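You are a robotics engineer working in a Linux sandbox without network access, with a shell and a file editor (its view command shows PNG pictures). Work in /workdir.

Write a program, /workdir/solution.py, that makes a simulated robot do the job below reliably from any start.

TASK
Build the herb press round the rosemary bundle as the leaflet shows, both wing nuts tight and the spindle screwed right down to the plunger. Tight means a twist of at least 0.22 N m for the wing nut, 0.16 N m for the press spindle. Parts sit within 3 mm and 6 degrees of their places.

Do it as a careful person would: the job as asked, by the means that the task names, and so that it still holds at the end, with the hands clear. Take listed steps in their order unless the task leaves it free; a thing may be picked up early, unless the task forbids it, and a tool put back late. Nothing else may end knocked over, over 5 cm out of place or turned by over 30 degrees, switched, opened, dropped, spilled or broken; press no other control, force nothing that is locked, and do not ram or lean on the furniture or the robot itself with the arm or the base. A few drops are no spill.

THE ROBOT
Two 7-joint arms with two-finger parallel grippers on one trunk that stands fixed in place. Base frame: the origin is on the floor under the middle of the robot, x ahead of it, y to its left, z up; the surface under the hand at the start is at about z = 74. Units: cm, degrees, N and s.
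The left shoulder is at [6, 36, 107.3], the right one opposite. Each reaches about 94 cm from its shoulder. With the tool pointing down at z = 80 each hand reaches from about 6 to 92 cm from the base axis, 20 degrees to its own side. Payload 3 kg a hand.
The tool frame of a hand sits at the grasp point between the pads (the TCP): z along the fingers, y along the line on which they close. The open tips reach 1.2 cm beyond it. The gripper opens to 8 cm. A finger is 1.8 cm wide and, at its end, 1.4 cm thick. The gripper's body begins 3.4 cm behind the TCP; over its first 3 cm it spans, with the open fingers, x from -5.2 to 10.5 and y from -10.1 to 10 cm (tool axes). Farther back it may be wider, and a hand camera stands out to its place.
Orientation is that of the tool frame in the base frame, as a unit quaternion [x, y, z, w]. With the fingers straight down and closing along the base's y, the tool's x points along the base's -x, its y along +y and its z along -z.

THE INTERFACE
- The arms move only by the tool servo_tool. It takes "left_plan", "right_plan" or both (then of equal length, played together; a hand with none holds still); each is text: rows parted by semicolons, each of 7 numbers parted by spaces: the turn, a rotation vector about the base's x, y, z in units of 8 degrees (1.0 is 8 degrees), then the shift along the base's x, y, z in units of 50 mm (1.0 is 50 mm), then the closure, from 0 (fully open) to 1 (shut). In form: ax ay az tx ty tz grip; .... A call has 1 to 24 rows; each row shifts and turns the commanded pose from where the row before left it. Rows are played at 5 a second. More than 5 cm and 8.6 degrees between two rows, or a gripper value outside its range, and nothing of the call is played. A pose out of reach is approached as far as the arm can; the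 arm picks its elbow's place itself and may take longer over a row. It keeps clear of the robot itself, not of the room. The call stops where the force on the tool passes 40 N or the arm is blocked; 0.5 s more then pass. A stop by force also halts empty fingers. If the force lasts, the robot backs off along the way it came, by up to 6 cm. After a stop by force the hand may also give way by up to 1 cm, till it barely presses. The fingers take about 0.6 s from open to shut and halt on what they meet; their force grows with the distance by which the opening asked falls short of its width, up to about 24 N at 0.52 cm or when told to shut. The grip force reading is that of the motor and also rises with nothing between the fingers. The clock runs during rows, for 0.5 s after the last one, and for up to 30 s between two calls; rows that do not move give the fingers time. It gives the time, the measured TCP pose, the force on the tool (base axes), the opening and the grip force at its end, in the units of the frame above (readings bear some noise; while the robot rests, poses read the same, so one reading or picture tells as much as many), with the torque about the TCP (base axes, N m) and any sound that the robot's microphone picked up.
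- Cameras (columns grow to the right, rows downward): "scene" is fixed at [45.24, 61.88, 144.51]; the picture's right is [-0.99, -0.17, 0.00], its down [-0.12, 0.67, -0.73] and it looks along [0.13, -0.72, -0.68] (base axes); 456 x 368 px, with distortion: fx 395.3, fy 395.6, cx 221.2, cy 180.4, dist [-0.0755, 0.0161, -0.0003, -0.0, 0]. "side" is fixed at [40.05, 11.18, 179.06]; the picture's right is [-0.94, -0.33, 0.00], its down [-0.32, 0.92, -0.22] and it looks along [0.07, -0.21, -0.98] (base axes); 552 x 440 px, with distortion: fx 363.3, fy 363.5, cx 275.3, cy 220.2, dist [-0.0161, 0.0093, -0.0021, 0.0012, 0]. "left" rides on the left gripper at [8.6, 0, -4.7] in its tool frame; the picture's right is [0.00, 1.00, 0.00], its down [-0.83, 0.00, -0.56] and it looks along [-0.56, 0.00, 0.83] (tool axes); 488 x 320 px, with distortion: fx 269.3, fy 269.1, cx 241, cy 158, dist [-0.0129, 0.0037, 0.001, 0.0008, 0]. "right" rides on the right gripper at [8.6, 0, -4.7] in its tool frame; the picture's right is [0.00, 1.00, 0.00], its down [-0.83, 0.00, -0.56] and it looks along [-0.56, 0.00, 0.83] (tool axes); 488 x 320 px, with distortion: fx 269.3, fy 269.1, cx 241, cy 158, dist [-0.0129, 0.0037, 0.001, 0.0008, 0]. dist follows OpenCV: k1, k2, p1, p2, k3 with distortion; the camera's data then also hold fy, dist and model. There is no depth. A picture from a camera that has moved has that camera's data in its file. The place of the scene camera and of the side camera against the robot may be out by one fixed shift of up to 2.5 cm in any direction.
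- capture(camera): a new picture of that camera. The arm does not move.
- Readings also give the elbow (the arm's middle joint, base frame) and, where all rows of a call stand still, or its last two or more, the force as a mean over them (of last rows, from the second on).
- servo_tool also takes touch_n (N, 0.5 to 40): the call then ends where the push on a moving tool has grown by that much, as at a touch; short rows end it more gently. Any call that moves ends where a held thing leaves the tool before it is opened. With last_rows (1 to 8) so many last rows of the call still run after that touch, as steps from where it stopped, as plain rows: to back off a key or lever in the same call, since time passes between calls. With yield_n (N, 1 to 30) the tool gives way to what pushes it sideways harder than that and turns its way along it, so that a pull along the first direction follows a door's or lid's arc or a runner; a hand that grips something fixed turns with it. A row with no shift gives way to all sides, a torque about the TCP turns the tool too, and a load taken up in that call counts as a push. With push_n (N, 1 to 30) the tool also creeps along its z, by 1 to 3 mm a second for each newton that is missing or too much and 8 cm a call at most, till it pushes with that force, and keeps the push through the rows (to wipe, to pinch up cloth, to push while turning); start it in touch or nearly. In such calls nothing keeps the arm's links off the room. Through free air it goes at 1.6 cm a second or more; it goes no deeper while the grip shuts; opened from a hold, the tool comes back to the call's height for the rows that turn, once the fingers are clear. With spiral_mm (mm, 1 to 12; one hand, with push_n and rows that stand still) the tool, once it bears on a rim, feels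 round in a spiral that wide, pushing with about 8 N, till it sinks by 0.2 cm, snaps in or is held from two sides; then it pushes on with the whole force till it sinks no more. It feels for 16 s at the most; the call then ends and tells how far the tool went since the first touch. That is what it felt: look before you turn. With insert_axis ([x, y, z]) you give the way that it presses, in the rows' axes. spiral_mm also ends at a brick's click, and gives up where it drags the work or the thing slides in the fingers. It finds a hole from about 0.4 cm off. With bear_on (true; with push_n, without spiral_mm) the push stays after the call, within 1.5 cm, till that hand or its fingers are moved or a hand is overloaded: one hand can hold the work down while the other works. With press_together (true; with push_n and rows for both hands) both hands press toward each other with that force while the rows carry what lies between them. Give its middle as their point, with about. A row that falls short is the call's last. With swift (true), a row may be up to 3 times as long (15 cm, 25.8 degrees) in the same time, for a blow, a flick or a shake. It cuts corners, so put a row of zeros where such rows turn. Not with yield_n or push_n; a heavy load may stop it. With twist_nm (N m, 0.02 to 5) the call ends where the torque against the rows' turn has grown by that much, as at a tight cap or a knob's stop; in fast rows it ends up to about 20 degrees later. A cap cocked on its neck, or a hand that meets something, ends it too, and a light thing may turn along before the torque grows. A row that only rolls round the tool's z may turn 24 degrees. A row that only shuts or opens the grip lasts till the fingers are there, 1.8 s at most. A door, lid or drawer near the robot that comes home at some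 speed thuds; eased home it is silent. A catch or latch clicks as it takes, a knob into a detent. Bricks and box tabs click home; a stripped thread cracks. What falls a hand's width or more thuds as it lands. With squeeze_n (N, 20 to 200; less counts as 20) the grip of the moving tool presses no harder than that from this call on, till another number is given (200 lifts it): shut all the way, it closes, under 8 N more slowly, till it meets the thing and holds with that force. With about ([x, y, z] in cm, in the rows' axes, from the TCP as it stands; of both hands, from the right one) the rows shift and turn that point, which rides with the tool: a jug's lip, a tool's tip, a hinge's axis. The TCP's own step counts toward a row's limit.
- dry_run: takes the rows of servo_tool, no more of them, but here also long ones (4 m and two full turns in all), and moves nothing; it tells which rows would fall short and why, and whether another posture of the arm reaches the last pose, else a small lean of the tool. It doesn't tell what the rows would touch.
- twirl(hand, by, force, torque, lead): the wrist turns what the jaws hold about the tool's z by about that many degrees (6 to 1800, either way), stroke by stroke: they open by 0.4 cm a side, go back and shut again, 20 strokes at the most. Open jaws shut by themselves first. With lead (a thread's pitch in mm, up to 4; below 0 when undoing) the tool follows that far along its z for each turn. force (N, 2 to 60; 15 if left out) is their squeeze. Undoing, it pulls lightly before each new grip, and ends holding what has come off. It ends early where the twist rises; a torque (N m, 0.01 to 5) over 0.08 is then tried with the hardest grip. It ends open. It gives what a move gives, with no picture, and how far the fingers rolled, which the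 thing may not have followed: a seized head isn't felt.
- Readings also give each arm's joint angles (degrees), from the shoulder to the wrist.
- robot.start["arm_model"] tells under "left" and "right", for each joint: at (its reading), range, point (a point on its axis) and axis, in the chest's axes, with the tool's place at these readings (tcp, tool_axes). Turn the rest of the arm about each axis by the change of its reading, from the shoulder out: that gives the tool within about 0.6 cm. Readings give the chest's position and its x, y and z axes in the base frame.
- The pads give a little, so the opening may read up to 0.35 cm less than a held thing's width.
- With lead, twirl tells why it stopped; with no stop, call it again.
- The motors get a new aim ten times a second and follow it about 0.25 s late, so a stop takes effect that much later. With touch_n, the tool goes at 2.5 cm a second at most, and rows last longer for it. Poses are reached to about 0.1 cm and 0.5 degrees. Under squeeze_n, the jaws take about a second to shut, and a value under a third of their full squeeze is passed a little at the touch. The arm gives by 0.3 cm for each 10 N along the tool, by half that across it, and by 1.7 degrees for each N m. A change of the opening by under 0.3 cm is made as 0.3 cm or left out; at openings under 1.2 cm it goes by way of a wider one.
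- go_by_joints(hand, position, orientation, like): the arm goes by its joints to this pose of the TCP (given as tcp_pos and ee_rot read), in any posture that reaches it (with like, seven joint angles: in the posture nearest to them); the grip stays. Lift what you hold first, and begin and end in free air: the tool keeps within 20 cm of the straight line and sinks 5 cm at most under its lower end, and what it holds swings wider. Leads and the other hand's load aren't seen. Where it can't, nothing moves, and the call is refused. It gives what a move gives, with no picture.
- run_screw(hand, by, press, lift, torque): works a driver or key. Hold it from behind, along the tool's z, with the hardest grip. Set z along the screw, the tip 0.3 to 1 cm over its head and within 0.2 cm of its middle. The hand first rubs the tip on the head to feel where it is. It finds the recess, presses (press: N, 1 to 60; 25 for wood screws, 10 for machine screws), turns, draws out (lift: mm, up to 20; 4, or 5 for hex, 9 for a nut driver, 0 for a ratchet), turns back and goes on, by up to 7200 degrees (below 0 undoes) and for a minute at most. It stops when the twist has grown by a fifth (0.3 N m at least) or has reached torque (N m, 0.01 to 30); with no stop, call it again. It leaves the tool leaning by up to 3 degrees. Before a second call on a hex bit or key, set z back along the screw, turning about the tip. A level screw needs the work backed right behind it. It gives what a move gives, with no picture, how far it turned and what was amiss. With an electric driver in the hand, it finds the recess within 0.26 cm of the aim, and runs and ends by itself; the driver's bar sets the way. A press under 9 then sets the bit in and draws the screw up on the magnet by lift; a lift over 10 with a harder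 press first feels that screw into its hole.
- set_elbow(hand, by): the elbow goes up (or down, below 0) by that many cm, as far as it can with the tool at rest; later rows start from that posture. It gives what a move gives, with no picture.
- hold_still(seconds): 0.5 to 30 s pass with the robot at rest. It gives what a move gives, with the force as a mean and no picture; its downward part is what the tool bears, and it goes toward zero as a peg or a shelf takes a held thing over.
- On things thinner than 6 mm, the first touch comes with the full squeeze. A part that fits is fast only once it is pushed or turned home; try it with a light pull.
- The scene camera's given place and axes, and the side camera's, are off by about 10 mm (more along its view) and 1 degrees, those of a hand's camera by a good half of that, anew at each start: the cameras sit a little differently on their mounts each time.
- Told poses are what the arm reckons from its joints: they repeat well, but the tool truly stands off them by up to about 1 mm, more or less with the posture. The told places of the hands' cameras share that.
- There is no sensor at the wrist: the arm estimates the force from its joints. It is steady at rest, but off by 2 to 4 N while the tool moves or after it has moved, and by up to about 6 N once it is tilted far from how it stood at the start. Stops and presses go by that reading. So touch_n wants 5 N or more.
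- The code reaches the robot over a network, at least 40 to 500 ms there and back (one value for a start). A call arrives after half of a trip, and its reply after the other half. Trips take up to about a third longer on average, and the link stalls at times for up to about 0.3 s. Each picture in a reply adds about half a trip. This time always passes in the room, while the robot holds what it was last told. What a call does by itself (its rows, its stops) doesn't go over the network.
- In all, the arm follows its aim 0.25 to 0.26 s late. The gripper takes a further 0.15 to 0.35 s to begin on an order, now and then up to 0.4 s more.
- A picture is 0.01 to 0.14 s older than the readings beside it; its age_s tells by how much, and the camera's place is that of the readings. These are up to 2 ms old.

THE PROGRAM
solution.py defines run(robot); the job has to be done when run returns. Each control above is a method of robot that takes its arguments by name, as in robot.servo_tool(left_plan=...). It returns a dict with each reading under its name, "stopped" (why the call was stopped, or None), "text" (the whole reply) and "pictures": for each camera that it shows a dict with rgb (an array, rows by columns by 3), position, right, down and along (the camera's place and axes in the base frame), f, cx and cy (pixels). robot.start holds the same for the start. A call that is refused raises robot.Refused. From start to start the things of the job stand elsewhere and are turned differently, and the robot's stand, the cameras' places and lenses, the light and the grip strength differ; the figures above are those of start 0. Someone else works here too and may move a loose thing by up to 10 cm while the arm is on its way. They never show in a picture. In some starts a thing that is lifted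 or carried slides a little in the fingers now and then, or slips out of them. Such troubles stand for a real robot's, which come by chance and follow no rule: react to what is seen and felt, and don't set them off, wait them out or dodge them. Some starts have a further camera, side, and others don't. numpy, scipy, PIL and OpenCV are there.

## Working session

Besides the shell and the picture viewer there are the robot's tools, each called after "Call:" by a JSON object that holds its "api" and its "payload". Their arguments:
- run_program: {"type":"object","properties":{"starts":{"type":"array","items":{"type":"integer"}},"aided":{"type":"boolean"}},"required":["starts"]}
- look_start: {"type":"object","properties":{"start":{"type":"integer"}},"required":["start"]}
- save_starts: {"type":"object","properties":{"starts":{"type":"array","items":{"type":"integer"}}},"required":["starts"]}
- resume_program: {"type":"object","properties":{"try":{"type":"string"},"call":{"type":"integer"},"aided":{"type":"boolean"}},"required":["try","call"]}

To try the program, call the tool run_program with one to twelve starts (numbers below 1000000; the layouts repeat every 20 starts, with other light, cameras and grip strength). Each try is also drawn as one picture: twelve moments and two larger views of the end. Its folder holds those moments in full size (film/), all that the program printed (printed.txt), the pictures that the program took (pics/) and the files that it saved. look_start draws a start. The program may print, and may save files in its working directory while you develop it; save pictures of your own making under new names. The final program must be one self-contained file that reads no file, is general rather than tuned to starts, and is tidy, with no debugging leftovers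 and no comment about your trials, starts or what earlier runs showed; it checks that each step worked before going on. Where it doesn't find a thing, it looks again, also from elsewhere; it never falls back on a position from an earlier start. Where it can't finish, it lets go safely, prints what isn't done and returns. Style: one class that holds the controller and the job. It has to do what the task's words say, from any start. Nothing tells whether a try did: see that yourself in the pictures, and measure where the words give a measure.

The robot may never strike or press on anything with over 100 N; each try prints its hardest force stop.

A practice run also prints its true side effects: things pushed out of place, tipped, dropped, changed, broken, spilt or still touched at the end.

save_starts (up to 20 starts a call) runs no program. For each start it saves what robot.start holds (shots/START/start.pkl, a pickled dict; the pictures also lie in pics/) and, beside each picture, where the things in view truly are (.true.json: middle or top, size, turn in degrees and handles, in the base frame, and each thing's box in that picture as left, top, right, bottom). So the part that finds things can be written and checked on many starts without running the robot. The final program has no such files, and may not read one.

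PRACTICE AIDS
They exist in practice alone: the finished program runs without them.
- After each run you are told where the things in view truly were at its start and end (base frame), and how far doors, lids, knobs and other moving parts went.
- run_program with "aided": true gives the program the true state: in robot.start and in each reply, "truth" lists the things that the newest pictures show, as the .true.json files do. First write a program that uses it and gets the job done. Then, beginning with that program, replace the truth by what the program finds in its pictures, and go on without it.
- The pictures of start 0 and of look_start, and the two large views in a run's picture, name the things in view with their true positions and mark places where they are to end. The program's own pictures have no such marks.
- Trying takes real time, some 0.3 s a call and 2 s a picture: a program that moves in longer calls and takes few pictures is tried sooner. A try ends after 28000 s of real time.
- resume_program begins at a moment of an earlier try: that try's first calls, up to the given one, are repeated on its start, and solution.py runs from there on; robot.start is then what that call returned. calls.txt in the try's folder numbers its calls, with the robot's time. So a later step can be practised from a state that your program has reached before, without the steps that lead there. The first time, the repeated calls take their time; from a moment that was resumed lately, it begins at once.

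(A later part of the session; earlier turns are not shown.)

```bash
cd /workdir && ls && wc -l src/*.py && (time python t55.py '032_*' 2>&1 | tail -40)
```

```text
an.py
build.py
dev
dump.py
dv.py
e1.py
ed.py
fk.py
lab.py
lab2.py
lg.py
lq.sh
mosaic.py
pics
rd.sh
runs
shots
show.py
solution.py
src
src_021b
src_022
src_025
src_032
start0
t1.py
t10.py
t11.py
t12.py
t13.py
t14.py
t15.py
t16.py
t17.py
t18.py
t19.py
t2.py
t20.py
t21.py
t22.py
t23.py
t24.py
t25.py
t26.py
t27.py
t28.py
t29.py
t3.py
t30.py
t31.py
t32.py
t33.py
t34.py
t35.py
t36.py
t37.py
t38.py
t39.py
t4.py
t40.py
t41.py
t42.py
t43.py
t44.py
t45.py
t46.py
t47.py
t48.py
t5.py
t50.py
t51.py
t52.py
t53.py
t54.py
t55.py
t56.py
t57.py
t58.py
t59.py
t6.py
t60.py
t61.py
t62.py
t63.py
t64.py
t65.py
t66.py
t67.py
t68.py
t69.py
t7.py
t70.py
t71.py
t8.py
t9.py
t9b.py
t_ba.py
t_cal.py
t_dim.py
v
   95 src/10_head.py
  107 src/20_shapes.py
   48 src/25_parts.py
  257 src/30_vision.py
  230 src/35_search.py
  206 src/38_plan.py
  824 src/40_press.py
 1767 total
032_start302 [0 0] |pan l:0.1>0.2 |dis l:0.0>2.2 |tub l:0.1>0.1 |bun l:0.0>0.1 |plu l:0.1>0.3 |sle r:0.6>0.9 |sle r:0.3>0.9 |cro r:0.7>0.1 |nut r70:2.6>blk0.6 r:0.3>0.4 |nut r70:2.3>blk0.6 r:0.3>0.4 |spi r75:3.1>0.4 24s
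032_start300 [-1 3] drag 24 0.9 |pan l:0.4>0.4 |dis l:0.0>2.4 |tub l:0.1>0.3 |bun l:0.0>0.2 |plu l:0.1>0.4 |sle r:0.6>0.8 |sle r:0.3>0.8 |cro r:1.1>0.2 |nut r90:1.9>brd0.1 r70:2.5>blk1.0 r:0.3>0.3 |nut r70:3.3>blk1.1 r:0.3>0.3 |spi r75:3.2>0.7 26s
032_start304 [0 0] |pan l:0.1>0.2 |dis l:0.0>2.2 |tub l:0.1>0.2 |bun l:0.0>0.2 |plu l:0.1>0.3 |sle r:0.6>0.8 |sle r:0.3>0.8 |cro r:0.0>0.2 |nut r70:2.5>blk0.9 r:0.3>0.3 |nut r106:3.1>brd0.1 r70:2.3>blk1.1 r:0.3>0.3 |spi r75:4.2>blk1.7 r:0.0>0.0 25s
032_start305 [0 0] |pan l:0.1>0.2 |dis l:0.0>2.2 |tub l:0.1>0.2 |bun l:0.0>0.1 |plu l:0.1>0.3 |sle r:0.6>0.8 |sle r:0.3>0.8 |cro r:0.1>0.3 |nut r90:1.8>brd0.0 r90:1.8>brd0.0 r90:1.8>brd0.0 r90:1.8>brd0.0 r90:1.8>brd0.0 r90:1.8>brd0.0 LOOP |nut r:0.0>0.3 |spi r75:3.1>0.7 37s
032_start307 [-6 0] drag 55 1.0 |pan l:0.1>0.2 |dis l:0.0>2.1 |tub l-12:0.7>0.3 |bun l:0.0>0.1 |plu l:0.1>0.2 |sle r:0.6>0.8 |sle r:0.3>0.9 |cro r:1.2>0.1 |nut r70:4.0>blk1.4 r:0.3>0.3 |nut r-90:1.9>brd0.2 r70:3.2>blk2.6 r:0.3>0.4 |spi rough r-75:4.0>brd3.7 r75:3.4>0.3 26s
032_start309 [0 0] |pan l:0.1>0.3 |dis l:0.0>2.2 |tub l:0.1>0.1 |bun l:0.0>0.1 |plu l:0.1>0.3 |sle r:0.6>0.8 |sle r:0.3>0.8 |cro r:1.1>0.1 |nut r70:2.6>blk0.9 r:0.3>0.3 |nut r70:2.4>blk0.9 r:0.3>0.3 |spi rough r-75:3.9>brd0.2 r75:2.9>0.3 24s
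032_start310 [-15 0] drag 17 1.0 |pan r:0.1>0.2 |dis l:0.6>2.4 |tub l:0.1>0.3 |bun l:0.1>0.2 |plu l-24:1.5>1.5 |sle r:1.0>0.8 |sle r:0.6>0.8 |cro r:1.1>0.1 |nut r-90:2.1>brd0.5 r70:2.4>blk2.1 r:0.3>0.3 |nut r70:3.3>blk1.8 r:0.4>0.3 |spi r90:3.6>3.0 21s
032_start313 [0 0] |pan l:0.1>0.4 |dis l:0.0>2.2 |tub l:0.1>0.1 |bun l:0.0>0.1 |plu l:0.1>0.2 |sle r:0.6>0.9 |sle r:0.3>0.9 |cro r:0.2>0.1 |nut r90:1.9>brd0.1 r70:2.3>blk0.8 r:0.3>0.4 |nut r70:2.4>blk0.6 r:0.3>0.4 |spi r90:2.8>0.5 26s
032_start314 [0 2] drag 35 0.9 |pan l:0.1>0.3 |dis l:0.0>2.2 |tub l:0.1>0.1 |bun l:0.0>0.1 |plu l:0.1>0.3 |sle r:0.6>0.8 |sle r:0.3>0.8 |cro r12:0.5>0.3 |nut r70:2.2>blk1.1 r:0.3>0.3 |nut r70:3.3>blk1.3 r:0.3>0.3 |spi rough r-75:3.1>brd0.2 r75:3.2>2.1 23s
032_start315 [-7 0] drag 42 0.9 |pan l:0.1>0.4 |dis l:1.2>2.3 |tub l-12:0.7>0.4 |bun l-12:0.5>0.2 |plu l-12:1.4>0.5 |sle r-12:1.3>0.9 |sle r-12:0.7>0.9 |cro r:1.1>0.1 |nut r-90:1.8>brd0.3 r70:3.0>BAR0/0.6 r:0.0>0.3 |nut r70:2.4>BAR0/0.4 l:0.3>0.0 |spi r90:4.6>0.9 20s
032_start317 [0 0] |pan l:0.1>0.2 |dis l:0.0>2.3 |tub l:0.1>0.2 |bun l:0.0>0.1 |plu l:0.1>0.3 |sle r:0.6>1.0 |sle r:0.3>0.9 |cro r:1.4>0.1 |nut rough r90:5.4>brd0.0 r70:2.3>blk0.8 r:0.3>0.5 |nut r70:3.0>blk0.6 r:0.3>0.4 |spi r75:2.9>0.8 23s
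032_start319 [-8 -1] drag 49 1.1 |pan l:0.1>0.1 |dis l:0.0>2.3 |tub l:0.1>0.2 |bun l:0.0>0.1 |plu l:0.1>0.3 |sle r:0.6>0.9 |sle r:0.3>0.9 |cro r:0.0>0.1 |nut r90:1.9>brd0.1 r70:2.6>blk1.8 r:0.3>0.3 |nut rough r-123:9.5>brd0.1 r-90:3.3>brd0.3 r70:3.0>blk2.0 r:0.3>0.5 |spi r75:3.0>0.5 34s
real	2m47.925s
user	5m8.228s
sys	0m0.926s
```

```bash
cd /workdir && cat src/10_head.py src/38_plan.py
```

```text
"""Builds the herb press round the rosemary bundle, in the order of its leaflet.

Lengths are in cm and angles in degrees. Poses are 4 x 4 matrices in the robot's base frame,
unless a name says that they are relative to the tool or to the press.
"""
from collections import Counter
from contextlib import suppress
from itertools import chain, combinations, product
from types import SimpleNamespace as Record

import cv2
import numpy as np
from scipy.optimize import least_squares
from scipy.spatial import cKDTree
from scipy.spatial.transform import Rotation

HANDS = ("left", "right")
X, Y, Z = np.eye(3)
inverse = np.linalg.inv


def changed(record, **changes):
    return Record(**{**vars(record), **changes})


def unit(v):
    v = np.asarray(v, float)
    return v / np.maximum(np.linalg.norm(v, axis=-1, keepdims=True), 1e-9)


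def pose(at=(0, 0, 0), turn=(0, 0, 0)):
    """The pose at a point, turned by a rotation vector or a rotation matrix."""
    turn = np.asarray(turn, float)
    out = np.eye(4)
    out[:3, :3] = turn if turn.ndim == 2 else cv2.Rodrigues(np.radians(turn))[0]
    out[:3, 3] = at
    return out


def frame(at, z, x):
    """The pose at a point with the given z axis and its x axis as near to x as can be."""
    z = unit(z)
    x = unit(x - z * np.dot(x, z))
    return pose(at, np.column_stack([x, np.cross(z, x), z]))


def apply(a, points):
    return np.asarray(points, float) @ a[:3, :3].T + a[:3, 3]


def shifted(a, by):
    return pose(a[:3, 3] + by, a[:3, :3])


def turned(a, turn, about):
    """The pose turned about a point by a rotation vector."""
    return pose(about, turn) @ pose(-np.asarray(about, float)) @ a


def turn_between(a, b):
    return Rotation.from_matrix(b[:3, :3] @ a[:3, :3].T).as_rotvec(degrees=True)


def heading(angle):
    angle = np.radians(angle)
    return np.stack([np.cos(angle), np.sin(angle), np.zeros_like(angle)], axis=-1)


def bearing(v):
    return np.degrees(np.arctan2(v[1], v[0]))


def angle_between(u, v):
    return np.degrees(np.arccos(np.clip(np.dot(unit(u), unit(v)), -1, 1)))


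def wrap(angle, period=360.0):
    return (angle + period / 2) % period - period / 2


def hand_down(at, yaw=0.0):
    """The tool pointing down; at yaw 0 its camera is on the robot's side."""
    return frame(at, -Z, -heading(yaw))


def leaning(tool):
    return angle_between(tool[:3, 2], -Z)


def swing_twist(tool):
    """Splits a tool's orientation into its lean from straight down and its yaw."""
    lean = unit(np.cross(-Z, tool[:3, 2])) * leaning(tool)
    return lean, bearing(-(pose(turn=-lean) @ tool)[:3, 0])




SIDE = {"left": 1, "right": -1}
SHOULDER = {hand: np.array([6, 36 * side, 107.3]) for hand, side in SIDE.items()}
REACH, ROLL = 71.5, 140
TIP_ROUNDING = 0.3
HAND_BOXES = np.array([[(-2.1, -10.2, -10.3), (2.1, 10.2, -3.4)], [(-5.2, -1.8, -8.3), (-2.1, 1.8, -4.5)],
                       [(2.1, -1.6, -10.3), (11, 1.6, -4.5)], [(-3, -6, -10.3), (3, 6, -7)],
                       [(-4.4, -4.4, -16), (4.4, 4.4, -10.3)], [(-3.6, -9, -16), (3.6, 9, -10.3)], [(-6, -6, -27), (6, 6, -16)]])
ARM_BOXES = np.array([[(-5, -4.6, -4.6), (12.5, 4.6, 4.6)], [(-4, -4, -28), (11, 4, -4.6)]])
BOX_CORNERS = grid((0, 0, 0), (1, 1, 1), 1)


def wrist_roll(hand, tool):
    """About how far the last joint stands from the middle of its range, and the yaw that belongs to this reading."""
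    lean, yaw = swing_twist(tool)
    azimuth = bearing(tool[:3, 3] - SHOULDER[hand])
    middle = azimuth - 45 * SIDE[hand] - 0.7 * lean @ heading(azimuth)
    return wrap(yaw - middle), middle + wrap(yaw - middle)


def outward(hand, tool):
    """The level line from the shoulder to the tool."""
    return (tool[:3, 3] - SHOULDER[hand]) * [1, 1, 0]


def wrist_pose(hand, tool):
    """About where the wrist is while the elbow is up, with z along the forearm and x to the side on which that bulges."""
    forearm, axis = unit(unit(outward(hand, tool)) - 0.7 * Z), tool[:3, 2]
    ahead = unit(forearm - axis * (forearm @ axis))
    return frame(tool[:3, 3] - 20.7 * axis - 8.8 * ahead, forearm, SIDE[hand] * np.cross(axis, ahead))


def stretch(hand, tool):
    return np.linalg.norm(wrist_pose(hand, tool)[:3, 3] - SHOULDER[hand])


def leg(hand, start, goal, step=4.5, turn=8.0, count=1):
    """The poses from a start to a goal, in even steps, that keep the wrist's roll within its range."""
    ends = np.array([[*tool[:3, 3], *swing_twist(tool)[0], wrist_roll(hand, tool)[1]] for tool in (start, goal)])
    change = ends[1] - ends[0]
    count = max(count, np.linalg.norm(change[:3]) / step, (np.linalg.norm(change[3:6]) + abs(change[6])) / turn)
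    return [pose(v[:3], v[3:6]) @ hand_down((0, 0, 0), v[6]) for v in np.linspace(*ends, int(np.ceil(count)) + 1)[1:]]


def route(hand, stops, *steps):
    return [tool for start, goal in zip(stops, stops[1:]) for tool in leg(hand, start, goal, *steps)]


def plan_text(poses, closures):
    """The rows that lead from each pose to the next, with one closure for all or one for each."""
    rows = [[*turn_between(a, b) / 8, *(b[:3, 3] - a[:3, 3]) / 5, closure]
            for a, b, closure in zip(poses, poses[1:], np.broadcast_to(closures, len(poses) - 1))]
    return ";".join(" ".join(f"{value:.5f}" for value in row) for row in rows)


def camera_pose(eye, target, right=None):
    """The tool's pose with its camera at a point and looking at another."""
    along = unit(np.subtract(target, eye))
    return frame(eye, along, np.cross(Z, along) if right is None else right) @ inverse(CAMERA)


def way_out(tool):
    """The direction in which fingers slide off what they held: upward, or backward if the tool lies flat."""
    across = tool[:3, 1]
    return unit(Z - across * across[2]) if tool[2, 2] < -0.5 else unit(0.1 * Z - tool[:3, 2])


def gaps(boxes, at, scene):
    """How near boxes at a pose come to each thing of a scene, and last to the ground."""
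    corners = apply(at, (boxes[:, :1] + BOX_CORNERS * (boxes[:, 1:] - boxes[:, :1])).reshape(-1, 3))
    near = ((scene.points > corners.min(axis=0) - 3) & (scene.points < corners.max(axis=0) + 3)).all(axis=1)
    beyond = np.abs(apply(inverse(at), scene.points[near])[:, None] - boxes.mean(axis=1)) - (boxes[:, 1] - boxes[:, 0]) / 2
    out = np.full(scene.owners[-1] + 1, 3.0)
    np.minimum.at(out, scene.owners[near], np.linalg.norm(np.maximum(beyond, 0), axis=2).min(axis=1))
    return np.append(out, (corners[:, 2] - ground(corners, scene.floors)).min())


def pose_cost(hand, tool, opening, scene):
    """How awkward a pose is for a hand, and the way out of it; infinite where it is out of reach or touches."""
    ends, line = (tool, shifted(tool, 7 * way_out(tool))), outward(hand, tool)
    roll, reach = wrist_roll(hand, tool)[0], max(stretch(hand, end) for end in ends)
    forward = swing_twist(tool)[0] @ np.cross(unit(line), Z)
    if abs(roll) > ROLL or reach > REACH or tool[2, 2] > 0.1 or forward > max(np.linalg.norm(line) - 35, 25):
        return np.inf
    arm = min(gaps(ARM_BOXES, wrist_pose(hand, end), scene).min() for end in ends)
    if arm < 1:
        return np.inf
    cost = 0.5 * (roll / ROLL) ** 4 + np.interp(reach, (66, 68, 70, REACH), (0, 0.1, 0.4, 4)) + max(forward - 15, 0) / 15 + 3 - arm
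    cost += 10 * sum(np.linalg.norm((snag - tool)[:3, 3]) < 10 and angle_between(snag[:3, 2], tool[:3, 2]) < 15
                     for snag in scene.snags)
    for boxes, least, ample in ((HAND_BOXES, 0.4, 2.5), (finger_boxes(opening), 0.02, 0.9)):
        gap = gaps(boxes, tool, scene)
        if gap.min() > least:
            shifts = [out * way_out(tool) + up * Z for out, up in ((1.2, 0), (2.5, 0), (5, 0), (7, 2.5), (7, 7), (7, 11))]
            gap = np.min([gap] + [gaps(boxes, shifted(tool, shift), scene) for shift in shifts], axis=0)
        if gap.min() <= least:
            return np.inf
        cost += (ample * np.maximum(1 - gap[:-1] / ample, 0) ** 2 + 4 * np.maximum(least + 0.33 - gap[:-1], 0)).sum()
    return cost


def grips(at, opening, widths, leans, yaws=range(0, 360, 15), cost=0.0, nudge=np.eye(4), low=False, rough=False):
    """Ways to take a part: the tool at a point of it, leaning about the line of closing, at any of the yaws about its axis.

    A low grip is made slowly, with the fingertips at the ground; after a rough one the part is put down and taken anew.
    """
    return [Record(tool=pose(at, Y * lean) @ hand_down((0, 0, 0)) @ nudge, opening=opening, widths=widths, yaws=yaws,
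                   lean=lean, cost=cost + abs(lean) / 50, low=low, rough=rough, level=False) for lean in leans]


def snatches(openings, widths, above):
    """Rough grips for a part that is hard to get at: a little above its middle, from any side, however it lies."""
    return [changed(grip, level=True) for opening in openings for grip in
            grips(Z * above, opening, widths, (0, 25, -25, 45, -45), cost=6, rough=True)]


def flips(part):
    """The turns that leave a part as it is: a lying one with two like ends may be raised by either."""
    alike = part.kind in ("tube", "bundle", "sleeve") and part.pose[2, 2] < 0.7
    return [turned(np.eye(4), X * angle, part.middle) for angle in BOTH_WAYS[:1 + alike]]


def grip_frame(part):
    """The part's pose; if it lies, it is rolled about its axis till its y axis is level."""
    axis = part.pose[:3, 2]
    return part.pose if axis[2] > 0.7 else frame(part.pose[:3, 3], axis, Z)


def grip_pose(part, grip, yaw, floors):
    """The tool's pose for a grip; for a low grip the fingertips are brought down to what the part lies on."""
    tool = (pose(centre(part)) if grip.level else grip_frame(part)) @ pose(turn=Z * yaw) @ grip.tool
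    if grip.low:
        tips = apply(tool, [(x, y * (grip.opening / 2 + 1.42), 1.2) for x in (-0.9, 0.9) for y in (-1, 1)])
        lowest, level = apply(part.pose, part.cloud)[:, 2].min(), ground(tips, floors)
        level = level if lowest < TABLE + 2 else lowest + 0.1
        tool = shifted(tool, Z * min(0.03 - (tips[:, 2] - level).min(), 1.1))
    return tool


BOTH_WAYS = (0, 180)
SLIGHT = (0, 12, -12, 24, -24)
STEEP = (40, -40, 55, -55, 70, -70, 90, -90)
RAISING_GRIPS = {"tube": grips((0, 0, 4.6), 7.6, (4.5, 5.2), (70,), (0,))[0],
                 "bundle": grips((0, 0, 3.9), 6.8, (3.5, 4.3), (70,), (0,))[0],
                 "nut": grips((0, 0, 1.2), 5.6, (1.3, 4.2), (70,), (0,), low=True)[0],
                 "sleeve": grips((0, 0, 8), 4.6, (1.5, 2.1), (90,), (0,), low=True)[0],
                 "spindle": grips((0, 0, 4.6), 3.6, (0.7, 1.25), (75,), (0,), nudge=pose(-Z * 0.5))[0]}
GRIPS = {
    "base": [grip for flip in BOTH_WAYS for grip in
             grips((0, 5.5, 2.87), 2.0, (0.4, 1.0), SLIGHT, [*range(-30, 31, 15), *range(150, 211, 15)], nudge=pose(turn=Z * flip))],
    "pan": [grip for flip in BOTH_WAYS for grip in grips((0, 4.95, 2.2), 2.6, (0.12, 0.8), SLIGHT, nudge=pose(turn=Z * flip))],
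    "disc": grips((0, 0, 2.2), 7.8, (5.5, 6.2), SLIGHT[:3]) + grips((0, 0, 2.6), 7.8, (5.5, 6.2), SLIGHT[1:], cost=0.3),
    "tube": grips((0, 0, 4.6), 7.6, (4.5, 5.2), SLIGHT + STEEP) + snatches((6.0, 7.2), (4.4, 7.0), 0.6),
    "bundle": grips((0, 0, 3.9), 6.8, (3.5, 4.3), SLIGHT + STEEP) + snatches((5.0, 6.2), (3.4, 6.0), 0.6),
    "plunger": grips((0, 0, 2.6), 4.8, (1.4, 2.0), SLIGHT) + grips((0, 0, 2.7), 4.0, (1.4, 2.0), STEEP)
    + grips((0, 0, 2.6), 4.0, (1.4, 2.0), (-70, 90, -90, 105), BOTH_WAYS, low=True, rough=True) + snatches((5.2, 6.4), (1.4, 5.0), 0.4)
    + [grip for skew in (-90, 90) for grip in
       grips((0, 0, 0.4), 2.2, (0.5, 1.1), (90,), range(-30, 31, 15), 6, pose(-Z * 2.3, Z * skew), rough=True)],
    "sleeve": grips((0, 0, 9.2), 4.6, (1.5, 2.1), SLIGHT)
    + [grip for height in (8, 9.5, 6.5) for opening in (4.6, 3.0) for grip in
       grips((0, 0, height), opening, (1.5, 2.1), (70, -70, 90, -90), (0, 180, 30, -30, 150, 210),
             abs(height - 8) / 3 + (4.6 - opening) / 3, low=True)],
    "crossbar": grips((0, 0, 1.4), 6.0, (2.9, 3.4), SLIGHT[:3], BOTH_WAYS)
    + grips((0, 0, 1.8), 4.4, (2.9, 3.4), SLIGHT[:3], BOTH_WAYS, cost=1)
    + [grip for roll in (15, -15, 30, -30) for grip in
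       grips((0, 0, 1.0), 5.0, (1.2, 3.8), SLIGHT[:3], BOTH_WAYS, 2 + abs(roll) / 30, pose(turn=X * roll), low=True, rough=True)],
    "nut": grips((0, 0, 1.55), 4.0, (1.3, 1.85), (0,), BOTH_WAYS)
    + grips((0, 0, 1.3), 5.0, (0.2, 4.2), SLIGHT, range(0, 360, 30), 2.5, low=True, rough=True)
    + [RAISING_GRIPS["nut"]] + grips((0, 0, 1.4), 5.6, (1.3, 4.2), (90, -90, 106, -106, 123, -123), BOTH_WAYS, low=True)
    + [grip for skew in (0, -20, 20, -45, 45, -70, 70, -90, 90) for aside in (0, -0.5, 0.5) for grip in
       grips((0, 0, 1.2), 5.2 - abs(skew) / 75, (0.2, 4.2), (90, -90, 123, -123), BOTH_WAYS, 2 + (skew / 25) ** 2 + abs(aside),
             pose(X * aside, Z * skew), low=True, rough=True)],
    "spindle": grips((0, 0, 7.6), 6.6, (3.7, 4.7), (0,), range(0, 360, 60))
    + [grip for height in (4.6, 3.6, 2.6) for opening in (3.6, 2.2) for back in (0, 0.5) for side in (1, -1) for grip in
       grips((0, 0, height), opening, (0.7, 1.25), (75 * side, 90 * side), (90 - 90 * side,),
             (4.6 - height) / 4 + (3.6 - opening) / 5 + back, pose(-Z * back), rough=side < 0)]
    + grips((0, 0, 7.4), 6.0, (3.7, 4.7), (90, -90, 75, -75), BOTH_WAYS, 2, pose(-Z * 0.3), rough=True)
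    + [grip for skew in (-90, 90) for grip in
       grips((0, 0, 7.4), 3.0, (1.2, 2.0), (90, -90), BOTH_WAYS, 2, pose(-Z * 1.9, Z * skew), rough=True)]
    + grips((0, 0, 1.0), 2.4, (0.7, 1.25), (75, -75), BOTH_WAYS, 3, low=True, rough=True),
}


def place(mate, at, entry=0.0, drop=0.0, opening=None, yaws=range(0, 360, 15), snug=True, stance=np.eye(4), thread=None):
    """A place on another part. The first touch may come `entry` above it, and the part is let go `drop` above it."""
    return Record(mate=mate, offset=pose(at), entry=entry, drop=drop, opening=opening, yaws=yaws, snug=snug, stance=stance,
                  thread=thread)


def goal_pose(target, yaw=0.0, above=0.0):
    return target.mate.pose @ target.offset @ pose(Z * above, Z * yaw) @ target.stance


NUT_THREAD = Record(pitch=0.14, depth=0.8, flats=180, opening=5.2, torque=0.22)
SPINDLE_THREAD = Record(pitch=0.5, depth=2.5, flats=60, opening=5.8, torque=0.16)
ORDER = ("pan", "disc", "tube", "bundle", "plunger", "sleeve", "sleeve", "crossbar", "nut", "nut", "spindle")
BOARD_LOADS = {"left board": ("pan", "disc", "bundle", "plunger", "tube"),
               "right board": ("sleeve", "sleeve", "crossbar", "spindle", "nut", "nut")}
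TAPS = 0.15 * np.array([0 * X, X, -X, Y, -Y])
PARKED = {hand: hand_down([45, 48 * side, 104]) for hand, side in SIDE.items()}
WORK_AREA = ((38, -62), (92, 58))
SURVEY = [((44, 26, 112), (64, 28), None), ((58, 50, 108), (66, 28), None), ((72, 44, 113), (74, 36), -Y),
          ((76, 22, 113), (74, 16), -Y), ((66, 22, 104), (68, -2), None), ((44, 16, 108), (64, 0), None),
          ((56, 8, 108), (70, 30), None)]
SURVEY_ORDER = {"left": (0, 1, 2, 3, 4, 5, 6), "right": (6, 5, 4, 1, 2, 3, 0)}
```

```bash
cd /workdir && sed -n 1,420p src/40_press.py
```

```text
class HerbPress:
    """Finds the parts with the hand cameras and builds the press with both arms."""

    def __init__(self, robot):
        self.robot, self.now = robot, robot.start
        self.aim = {hand: self.measured(hand) for hand in HANDS}
        self.closure = {hand: 0.0 for hand in HANDS}
        self.bias, self.mounts, self.white = {}, {}, {}
        self.parts, self.load, self.working = [], None, None
        self.setbacks, self.snags, self.misses, self.undone = Counter(), [], [], list(ORDER)

    # Moving

    def call(self, control, **arguments):
        reply = getattr(self.robot, control)(**arguments)
        self.now = {**self.now, **reply}
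        return reply

    def measured(self, hand):
        return pose(self.now[f"{hand}_tcp_pos"], Rotation.from_quat(self.now[f"{hand}_ee_rot"]).as_matrix())

    def width(self, hand):
        return self.now[f"{hand}_gripper_width"]

    def snagged(self):
        """Tells whether the arm has met something in the last call."""
        return "leant on" in self.now["text"] or "was blocked" in self.now["text"]

    def play(self, paths, **options):
        """Leads each hand along its poses; tells whether all got to their ends."""
        paths = {hand: [self.aim[hand], *path] for hand, path in paths.items()}
        arrived = True
        for first in range(0, max(map(len, paths.values())) - 1, 24):
            plans = {f"{hand}_plan": plan_text(path[first:first + 25], self.closure[hand]) for hand, path in paths.items()}
            if self.call("servo_tool", **plans, **options)["stopped"] or self.snagged():
                arrived = False
                break
        if self.snagged():
            self.snags += [path[-1] for path in paths.values()]
        if self.parts and (self.snagged() or "passed its limit" in self.now["text"]):
            self.part("base").score = 0
        for hand, path in paths.items():
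            seen = self.measured(hand)
            arrived = arrived and np.linalg.norm(seen[:3, 3] - path[-1][:3, 3]) < 0.5
            arrived = arrived and np.linalg.norm(turn_between(seen, path[-1])) < 3
            self.aim[hand] = path[-1] if arrived else seen
        return arrived

    def move(self, hand, goal, step=4.5, **options):
        return self.play({hand: leg(hand, self.aim[hand], goal, step)}, **options)

    def back_off(self, hand, by=7.0, **options):
        start = self.aim[hand]
        near, far = (shifted(start, out * way_out(start)) for out in (min(by, 3), by))
        return self.play({hand: leg(hand, start, near, 1.0) + leg(hand, near, far, 2.5)}, **options)

    def set_jaws(self, hand, *openings, **options):
        """Leads the fingers through the openings, one after the other."""
        closures = 1 - np.array(openings) / 8
        self.closure[hand] = closures[-1]
        self.call("servo_tool", **{f"{hand}_plan": plan_text([self.aim[hand]] * (len(closures) + 1), closures)}, **options)

    def room(self, hand, tool, scene):
        """How far the hand at a pose, with its forearm and its load, stays from everything."""
        shapes = [(np.vstack([HAND_BOXES, finger_boxes(8 * (1 - self.closure[hand]))]), tool), (ARM_BOXES, wrist_pose(hand, tool))]
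        if self.load and self.load.hand == hand:
            shapes.append((self.load.part.boxes, tool @ self.load.held))
        return min(gaps(boxes, at, scene).min() for boxes, at in shapes)

    def lift_elbow(self, hand):
        """Brings an elbow that has swung aside back up, so that the forearm comes from above."""
        aside = np.cross(unit(outward(hand, self.aim[hand])), self.now[f"{hand}_elbow"] - SHOULDER[hand])[2]
        if abs(aside) > 10 and leaning(self.aim[hand]) < 30:
            with suppress(self.robot.Refused):
                self.call("set_elbow", hand=hand, by=15)

    def travel(self, hand, goal):
        """Goes up, across and down to a pose, no higher than it takes to clear everything.

        A flat pose is reached by way of an upright one, so that the wrist bends the way that keeps it high.
        """
        self.lift_elbow(hand)
        start, scene = self.aim[hand], self.scene()
        bends = leaning(goal) > 45 and angle_between(start[:3, 2], goal[:3, 2]) > 12
        lowest = max(start[2, 3], goal[2, 3], 88 * bends)
        for height in np.arange(lowest, max(lowest, 108) + 1, 2.0):
            stops = [shifted(tool, Z * (height - tool[2, 3])) for tool in (start, goal)]
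            if bends:
                stops.insert(1, hand_down(stops[0][:3, 3], np.mean([wrist_roll(hand, stop)[1] for stop in stops])))
            if all(self.room(hand, tool, scene) > 2.4 for tool in route(hand, stops, 2.5, 12)):
                break
        path = leg(hand, start, stops[0], 3) + route(hand, stops)
        if bends:
            if not self.play({hand: path}) or self.now[f"{hand}_joint angles"][5] < 10:
                self.snags.append(goal)
                return False
            path = []
        path += leg(hand, stops[-1], goal, 2.5)
        return self.play({hand: path}) or (not self.now["stopped"] and not self.snagged() and self.move(hand, goal))

    def take_turn(self, hand):
        """Lets one hand work while the other waits at its side of the table."""
        for other in HANDS:
            if other != hand and self.working in (other, None):
                self.travel(other, PARKED[other])
        self.working = hand

    def in_reach(self, hand, *tools):
        """Asks the robot whether the hand can go through the poses."""
        self.take_turn(hand)
        path = [self.aim[hand]]
        for tool in tools:
            path += leg(hand, path[-1], tool, 25, 50)
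        reply = self.robot.dry_run(**{f"{hand}_plan": plan_text(path[:25], self.closure[hand])})
        return "fall short" not in reply["text"]

    # Seeing

    def part(self, kind):
        return next(part for part in self.parts if part.kind == kind)

    def others(self, *parts):
        return [other for other in self.parts if all(other is not part for part in parts)]

    def loose(self):
        return [part for part in self.others(self.load and self.load.part) if part.kind in ORDER and not part.mate]

    def floors(self):
        return [part for part in self.parts if part.kind in FLOORS]

    def scene(self, *left_out):
        """Points on all that a hand may not touch."""
        parts = self.others(*left_out, self.load and self.load.part)
        clouds = [apply(part.pose, part.cloud) for part in parts]
        return Record(points=np.vstack(clouds), owners=np.repeat(np.arange(len(clouds)), [len(cloud) for cloud in clouds]),
                      floors=[part for part in parts if part.kind in FLOORS], snags=self.snags)

    def snap(self, hand):
        return make_view(self.call("capture", camera=hand)["pictures"][hand], hand, self.width(hand))

    def correct(self, view):
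        view.tool = shifted(view.tool, -self.bias[view.hand])
        view.eye = view.tool @ self.mounts[view.hand]
        describe(view, self.white[view.hand])
        return view

    def look(self, hand):
        """A picture from where the hand stands. The right board is followed in it, and a part that has gone is missed."""
        view = self.correct(self.snap(hand))
        self.aim[hand] = view.tool
        if self.load and self.load.hand == hand:
            self.load.part.pose = view.tool @ self.load.held
        board = self.part("right board")
        trial = changed(board)
        if fit_pose(trial, [view], (0.08, 0.08, 1e-3, 1e-3, 1e-3, 0.3), self.others(board)) > 0.35:
            board.pose = trial.pose
        for part in self.loose():
            others, points = self.others(part), apply(part.pose, part.cloud[thinned(len(part.cloud), 60)])
            near = np.linalg.norm(centre(part) - view.eye[:3, 3]) < 45
            if part.score > FAIR and near and in_sight(view, points, others).mean() > 0.6:
                part.score *= rate(changed(part), [view], (0.3, 0.3, 0.2, 3, 3, 5), others, reaches=(3, 2, 1)) > MISSING
        return view

    def survey(self, take):
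        """Pictures of the whole work area from many sides, by both hands at once."""
        self.closure, self.working = dict.fromkeys(HANDS, 0.0), None
        for hand in HANDS:
            self.move(hand, shifted(self.aim[hand], Z * max(100 - self.aim[hand][2, 3], 0)))
        stops = [{hand: hand_down([50, 30 * SIDE[hand], 106]) for hand in HANDS}]
        for numbers in zip(*SURVEY_ORDER.values()):
            stops.append({})
            for hand, (eye, target, right) in zip(HANDS, (SURVEY[k] for k in numbers)):
                mirror = np.array([1, SIDE[hand], 1])
                stops[-1][hand] = camera_pose(eye * mirror, [*target, TABLE] * mirror, right)
        views = []
        for stop in stops:
            count = max(len(leg(hand, self.aim[hand], stop[hand])) for hand in HANDS)
            self.play({hand: leg(hand, self.aim[hand], stop[hand], count=count) for hand in HANDS})
            views += [take(hand) for hand in HANDS]
        return views

    def first_look(self):
        """Calibrates the hand cameras and finds all parts."""
        offsets = {hand: [] for hand in HANDS}

        def take(hand):
            view = self.snap(hand)
            offsets[hand].append(view.tool[:3, 3] - self.measured(hand)[:3, 3])
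            return view

        views, clouds = self.survey(take), []
        for hand in HANDS:
            own = [view for view in views if view.hand == hand]
            self.bias[hand] = np.mean(offsets[hand], axis=0)
            self.mounts[hand], cloud = calibrate(own)
            self.white[hand] = table_white(own)
            clouds.append(cloud - self.bias[hand])
        views = [self.correct(view) for view in views]
        areas = {"base": ((46, -24), (88, 24)), "left board": ((44, 4), (86, 50)), "right board": ((44, -54), (86, -8))}
        for kind, area in areas.items():
            self.parts.append(search(kind, views, area, self.parts, tries=3 if kind == "base" else 2)[0])
        self.part("right board").pose = right_way_round(self.part("right board"), views)
        fit_mounts(self.parts, views, self.mounts)
        self.parts.append(find_leaflet(np.vstack(clouds), centre(self.part("base"))[0] + 14))
        for board, kinds in BOARD_LOADS.items():
            middle = centre(self.part(board))[:2]
            for kind in kinds:
                self.parts.append(search(kind, views, (middle - 18, middle + 18), self.parts)[0])
        fit_mounts([part for part in self.parts if part.views and part.score > 0.6], views, self.mounts)
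        for part in self.others(self.part("leaflet")):
            self.set_upright(part)
            part.score = min(part.score, SURE - 0.01) if part.kind == "nut" else part.score

    def set_upright(self, part, height=None):
        """Takes a part that stands nearly upright to stand quite so, at a height if that is known, and fits it anew."""
        height = TABLE if part.kind in FLOORS else height
        if angle_between(part.pose[:3, 2], Z) < 4.5:
            foot = centre(part) - Z * part.middle[2]
            foot[2] = foot[2] if height is None else height
            part.pose = shifted(frame(foot, Z, part.pose[:3, 0]), -part.pose[:3, :2] @ part.middle[:2])
            slack = (0.3, 0.3, 0.3 if height is None else 1e-3, 1e-3, 1e-3, 3)
            fit_pose(part, part.views, slack, self.others(part), reaches=(1.5, 1, 1))

    def look_round(self, point, distance):
        """Pictures of a point from three sides."""
        hand = min(HANDS, key=lambda h: np.linalg.norm(point - SHOULDER[h]) - 12 * (h == self.working))
        self.take_turn(hand)
        self.closure[hand] = 0.0
        azimuth, scene, views = bearing(point - SHOULDER[hand]), self.scene(), []
        for side in (-60, 0, 60):
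            options = []
            for further, rise, aside in grid((0, 0, 0), (2, 2, 2), 1).astype(int):
                slope, way = np.radians((52, 40, 64)[rise]), heading(azimuth + side + (0, -20, 20)[aside])
                tool = camera_pose(point + (distance + 6 * further) * (Z * np.sin(slope) - way * np.cos(slope)), point)
                options.append((pose_cost(hand, tool, 8, scene) + further + 0.2 * (rise + aside), tool))
            cost, tool = min(options, key=lambda option: option[0])
            if np.isfinite(cost) and self.travel(hand, tool):
                views.append(self.look(hand))
        return views

    def look_closer(self, part, others):
        """A copy of the part at the pose that suits close pictures of its place best."""
        middle = centre(part)
        views = self.look_round(middle, 14 + 2.2 * part.radius)
        self.follow_press(views)
        points = self.scene(part).points
        top = points[np.linalg.norm(points[:, :2] - middle[:2], axis=1) < 2.5, 2].max(initial=ground(middle[None], self.floors())[0])
        span, step = (2.4, 0.6) if part.radius > 2.6 else (1.5, 0.5)
        spots = grid([*(middle[:2] - span), TABLE], [*(middle[:2] + span), min(top, middle[2] + 2) + 0.5], step)
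        choices = [(turn, np.vstack([middle, spots - Z * ((part.cloud - part.middle) @ turn[2]).min()]))
                   for turn in [part.pose[:3, :3], *STANCES[part.kind].all]]
        best = best_fit(part, choices, views, others, count=4 if part.radius > 2.6 else 12)
        if part.kind in ("sleeve", "crossbar"):
            slides = np.outer(np.arange(-7, 7.1, 0.25), best.pose[:3, np.ptp(part.cloud, axis=0).argmax()])
            best = max(best, best_fit(part, [(best.pose[:3, :3], centre(best) + slides)], views, others), key=lambda trial: trial.score)
        return changed(best, views=views, score=best.score * (1 if len(views) > 1 else 0.6))

    def find(self, part):
        """Looks for a part from close by, then in the surroundings, then on the whole table; tells whether it is found."""
        others, middle = self.others(part), np.array([*centre(part)[:2], TABLE + 2])
        best = self.look_closer(part, others)
        for wide in (False, True, True):
            if best.score > FAIR:
                break
            views = self.survey(self.look) if wide else self.look_round(middle, 36)
            area = WORK_AREA if wide else (middle[:2] - 14, middle[:2] + 14)
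            for guess in search(part.kind, views, area, others)[:4]:
                if best.score <= FAIR and guess.score > 0.3:
                    best = max(best, self.look_closer(guess, others), key=lambda trial: trial.score)
        if best.score > LIKELY:
            part.pose, part.views, part.score = best.pose, best.views, 1.0
            self.set_upright(part)
        return best.score > LIKELY

    def clear_doubts(self):
        """Finds the press and the loose parts anew where their places are in doubt."""
        base = self.part("base")
        if base.score < FAIR:
            self.follow_press(self.look_round(base.pose[:3, 3] + 4 * Z, 30))
        for part in [base, *self.loose()]:
            if part.score < FAIR and not self.find(part):
                part.score = FAIR

    def confirm(self, part, view, least=LIKELY):
        """Fits a part to a new view and its earlier ones; tells whether the new view shows it.

        One view can't tell height from distance, so a part that was put in its place keeps its height and its tilt.
        """
        free = bool(part.views) and not part.mate
        slack = (0.3, 0.3, 0.2, 3, 3, 5) if free else (0.15, 0.15, 1e-3, 1e-3, 1e-3, 5)
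        trial, others = changed(part, views=[view] + part.views[:3]), self.others(part)
        fit_pose(trial, trial.views, slack, others)
        if rate(changed(trial), [view], np.multiply(slack, 0.2), others, reaches=(1.5, 1)) < least:
            return False
        part.pose = trial.pose
        if free:
            part.views = trial.views
            self.set_upright(part)
        return True

    def follow_press(self, views):
        """Follows the base, and with it all that is mounted, in views from near by; if it has gone, it is looked for there."""
        base = self.part("base")
        members = [base] + [part for part in self.parts if part.mate]
        press, others = joined(members), self.others(*members)
        if base.score >= FAIR:
            views = [view for view in views if np.linalg.norm(view.eye[:3, 3] - centre(press)) < 32]
        if sum(len(visible_edges(view, press, others)[0]) for view in views) < 80:
            return
        share = max(fit_pose(press, views, (0.1, 0.1, 1e-3, 1e-3, 1e-3, 0.6), others) for _ in range(2))
        if base.score < FAIR or share < 0.3:
            spots = centre(press) + grid((-10, -10, 0), (10, 10, 0), 0.5)
            choices = [(turn @ press.pose[:3, :3], spots) for turn in spun(3, 3, rolls=range(-24, 25, 3))]
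            press = best_fit(press, choices, views, others, (1, 1, 1e-3, 1e-3, 1e-3, 5))
            base.score = float(press.score > (LIKELY if len(views) > 1 else FAIR))
        if base.score >= FAIR:
            change = press.pose @ inverse(base.pose)
            for part in members:
                if np.linalg.norm(apply(change, centre(part)) - centre(part)) > 0.15:
                    part.views = list(views)
                part.pose = change @ part.pose

    def measure_load(self, view):
        """Finds how the part sits in the fingers, where it may have slid or swung; tells whether it is seen there."""
        part, anyhow = self.load.part, self.load.part.kind in ("nut", "crossbar") and self.load.grip.low
        best = slid(part, view, [0] if anyhow else np.arange(-1, 2.6, 0.25))
        free = changed(best)
        free.score = fit_pose(free, [view], LOOSE[anyhow], (), view.tool) / FULL_SHARE
        trials = [free] if max(best.score, free.score) > SURE else [free, swung(part, view, anyhow)]
        for trial in trials:
            if best.score < 1 and trial.score > best.score + 0.15 + 0.12 * np.linalg.norm(centre(trial) - centre(best)):
                best = trial
        if best.score > LIKELY and np.linalg.norm(apply(best.pose, part.cloud) - apply(part.pose, part.cloud), axis=1).max() > 0.22:
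            part.pose, self.load.held = best.pose, inverse(view.tool) @ best.pose
        return best.score > LIKELY

    # Planning

    def pickups(self, part):
        """The ways to take a part, the best first."""
        scene, ways = self.scene(), []
        for flip, grip in product(flips(part), GRIPS[part.kind]):
            for yaw in grip.yaws:
                tool = grip_pose(changed(part, pose=part.pose @ flip), grip, yaw, scene.floors)
                cost = grip.cost + grip.low * leaning(tool) / 25 + self.setbacks[id(part), id(grip)]
                cost += sum((miss[:3, 1] @ tool[:3, 1]) ** 4 for miss in self.misses if np.linalg.norm((miss - tool)[:3, 3]) < 1.5)
                for hand in HANDS:
                    across = max(-SIDE[hand] * centre(part)[1] - 8, 0) / 4 + 0.3 * (hand != self.working)
                    ways.append(Record(hand=hand, grip=grip, flip=flip, yaw=yaw, tool=tool,
                                       cost=cost + across + pose_cost(hand, tool, grip.opening, scene)))
        return sorted((way for way in ways if np.isfinite(way.cost)), key=lambda way: way.cost)

    def placements(self, hand, held, opening, target, scene):
        """The ways to bring a part, so held, to a place, the best first."""
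        options, turning = [], target.thread is NUT_THREAD
        for yaw in target.yaws:
            tool = goal_pose(target, yaw, target.drop) @ inverse(held)
            roll, unwound = wrist_roll(hand, tool)
            if not turning or (roll > 40 and tool[2, 2] < -0.96):
                cost = pose_cost(hand, tool, target.opening or opening, scene)
                cost += abs(unwound - wrist_roll(hand, self.aim[hand])[1]) / 400
                if np.isfinite(cost) and stretch(hand, shifted(tool, Z * (target.entry + 1.5))) < REACH:
                    options.append(Record(cost=cost, yaw=yaw, tool=tool))
        return sorted(options, key=lambda way: way.cost)

    def plan(self, part, pickups, target):
        """The best pickup from which the part can go on to the place, or None."""
        scene, onward = self.scene(part), {}
        pickups = [way for way in pickups if not (target and way.grip.rough)]
        for way in pickups:
            key = (way.hand, id(way.grip))
            if key not in onward:
                held = inverse(way.tool) @ part.pose @ way.flip
                onward[key] = self.placements(way.hand, held, way.grip.opening, target, scene) if target else [Record(cost=0)]
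        ways = [(way, onward[way.hand, id(way.grip)]) for way in pickups if onward[way.hand, id(way.grip)]]
        for way, ends in sorted(ways, key=lambda pair: pair[0].cost + pair[1][0].cost)[:10]:
            if self.in_reach(way.hand, shifted(way.tool, 7 * way_out(way.tool)), way.tool):
                if not target or any(self.in_reach(way.hand, shifted(end.tool, 5 * Z), end.tool) for end in ends[:3]):
                    return way
        return None

    def stopovers(self, part, target):
        """Places where a part can be put to be taken anew: upright, or lying the right way for being raised."""
        top, axis, like = GRIPS[part.kind][0], part.pose[:3, 2], part.pose
        hands = [hand for hand in HANDS if self.placements(hand, inverse(top.tool), top.opening, target, self.scene(part))]
        if part.kind == "spindle":
            yield place(self.part("right board"), (8, 3, 3.0), entry=1.3)
        elif part.kind == "nut" and axis[2] < 0.7:
            like = frame((0, 0, 0), axis * [1, 1, 0], part.pose[:3, 0])
            yield from self.ledges(part, hands)
        elif part.kind != "sleeve":
            upright = frame((0, 0, 0), Z, part.pose[:3, 0 if abs(part.pose[2, 0]) < 0.7 else 1])
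            yield from self.handy(part, self.clear_spots(part, upright), top, hands or HANDS)
        yield from self.lying_spots(part, like)

    def ledges(self, nut, hands):
        """The best of the raised places on which a flat hand can stand a nut: on the stand, else on the crossbar."""
        held, scene, found = inverse(RAISING_GRIPS["nut"].tool), self.scene(nut), []
        for mate, points, takers, risk in (("right board", product((7.3, 8.7), (2.3, 3.7), [4.3]), ["right"], 0),
                                           ("crossbar", [(-2.6, 0, 1.4), (2.6, 0, 1.4), (0, 0, 1.8)], hands or HANDS, 2)):
            spots = [place(self.part(mate), at, entry=0.3, drop=0.3, opening=5.0, snug=False) for at in points]
            for spot in self.handy(nut, spots, GRIPS["nut"][0], takers):
                found += [(way.cost + risk, spot) for way in self.placements("right", held, 5.0, spot, scene)[:1]]
        found.sort(key=lambda pair: pair[0])
        return [spot for cost, spot in found if cost < found[0][0] + 1]

    def lying_spots(self, part, like):
        """A few clear spots from which a part that lies like a pose can well be taken to be raised."""
        if part.kind not in RAISING_GRIPS or like[2, 2] > 0.7:
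            return []
        hands = HANDS if part.kind in BOARD_LOADS["left board"] else ["right"]
        return self.handy(part, self.clear_spots(part, like), RAISING_GRIPS[part.kind], hands)

    def tipping_spots(self, part):
        """Clear spots for a fallen plunger in the fingers, the more upright the sooner: let go there, it tips onto its foot."""
        if part.kind != "plunger" or part.pose[2, 2] > 0.7:
            return []
        likes = [pose(turn=self.load.taken[:3, 1] * angle) @ part.pose for angle in range(-100, 101, 10)]
```

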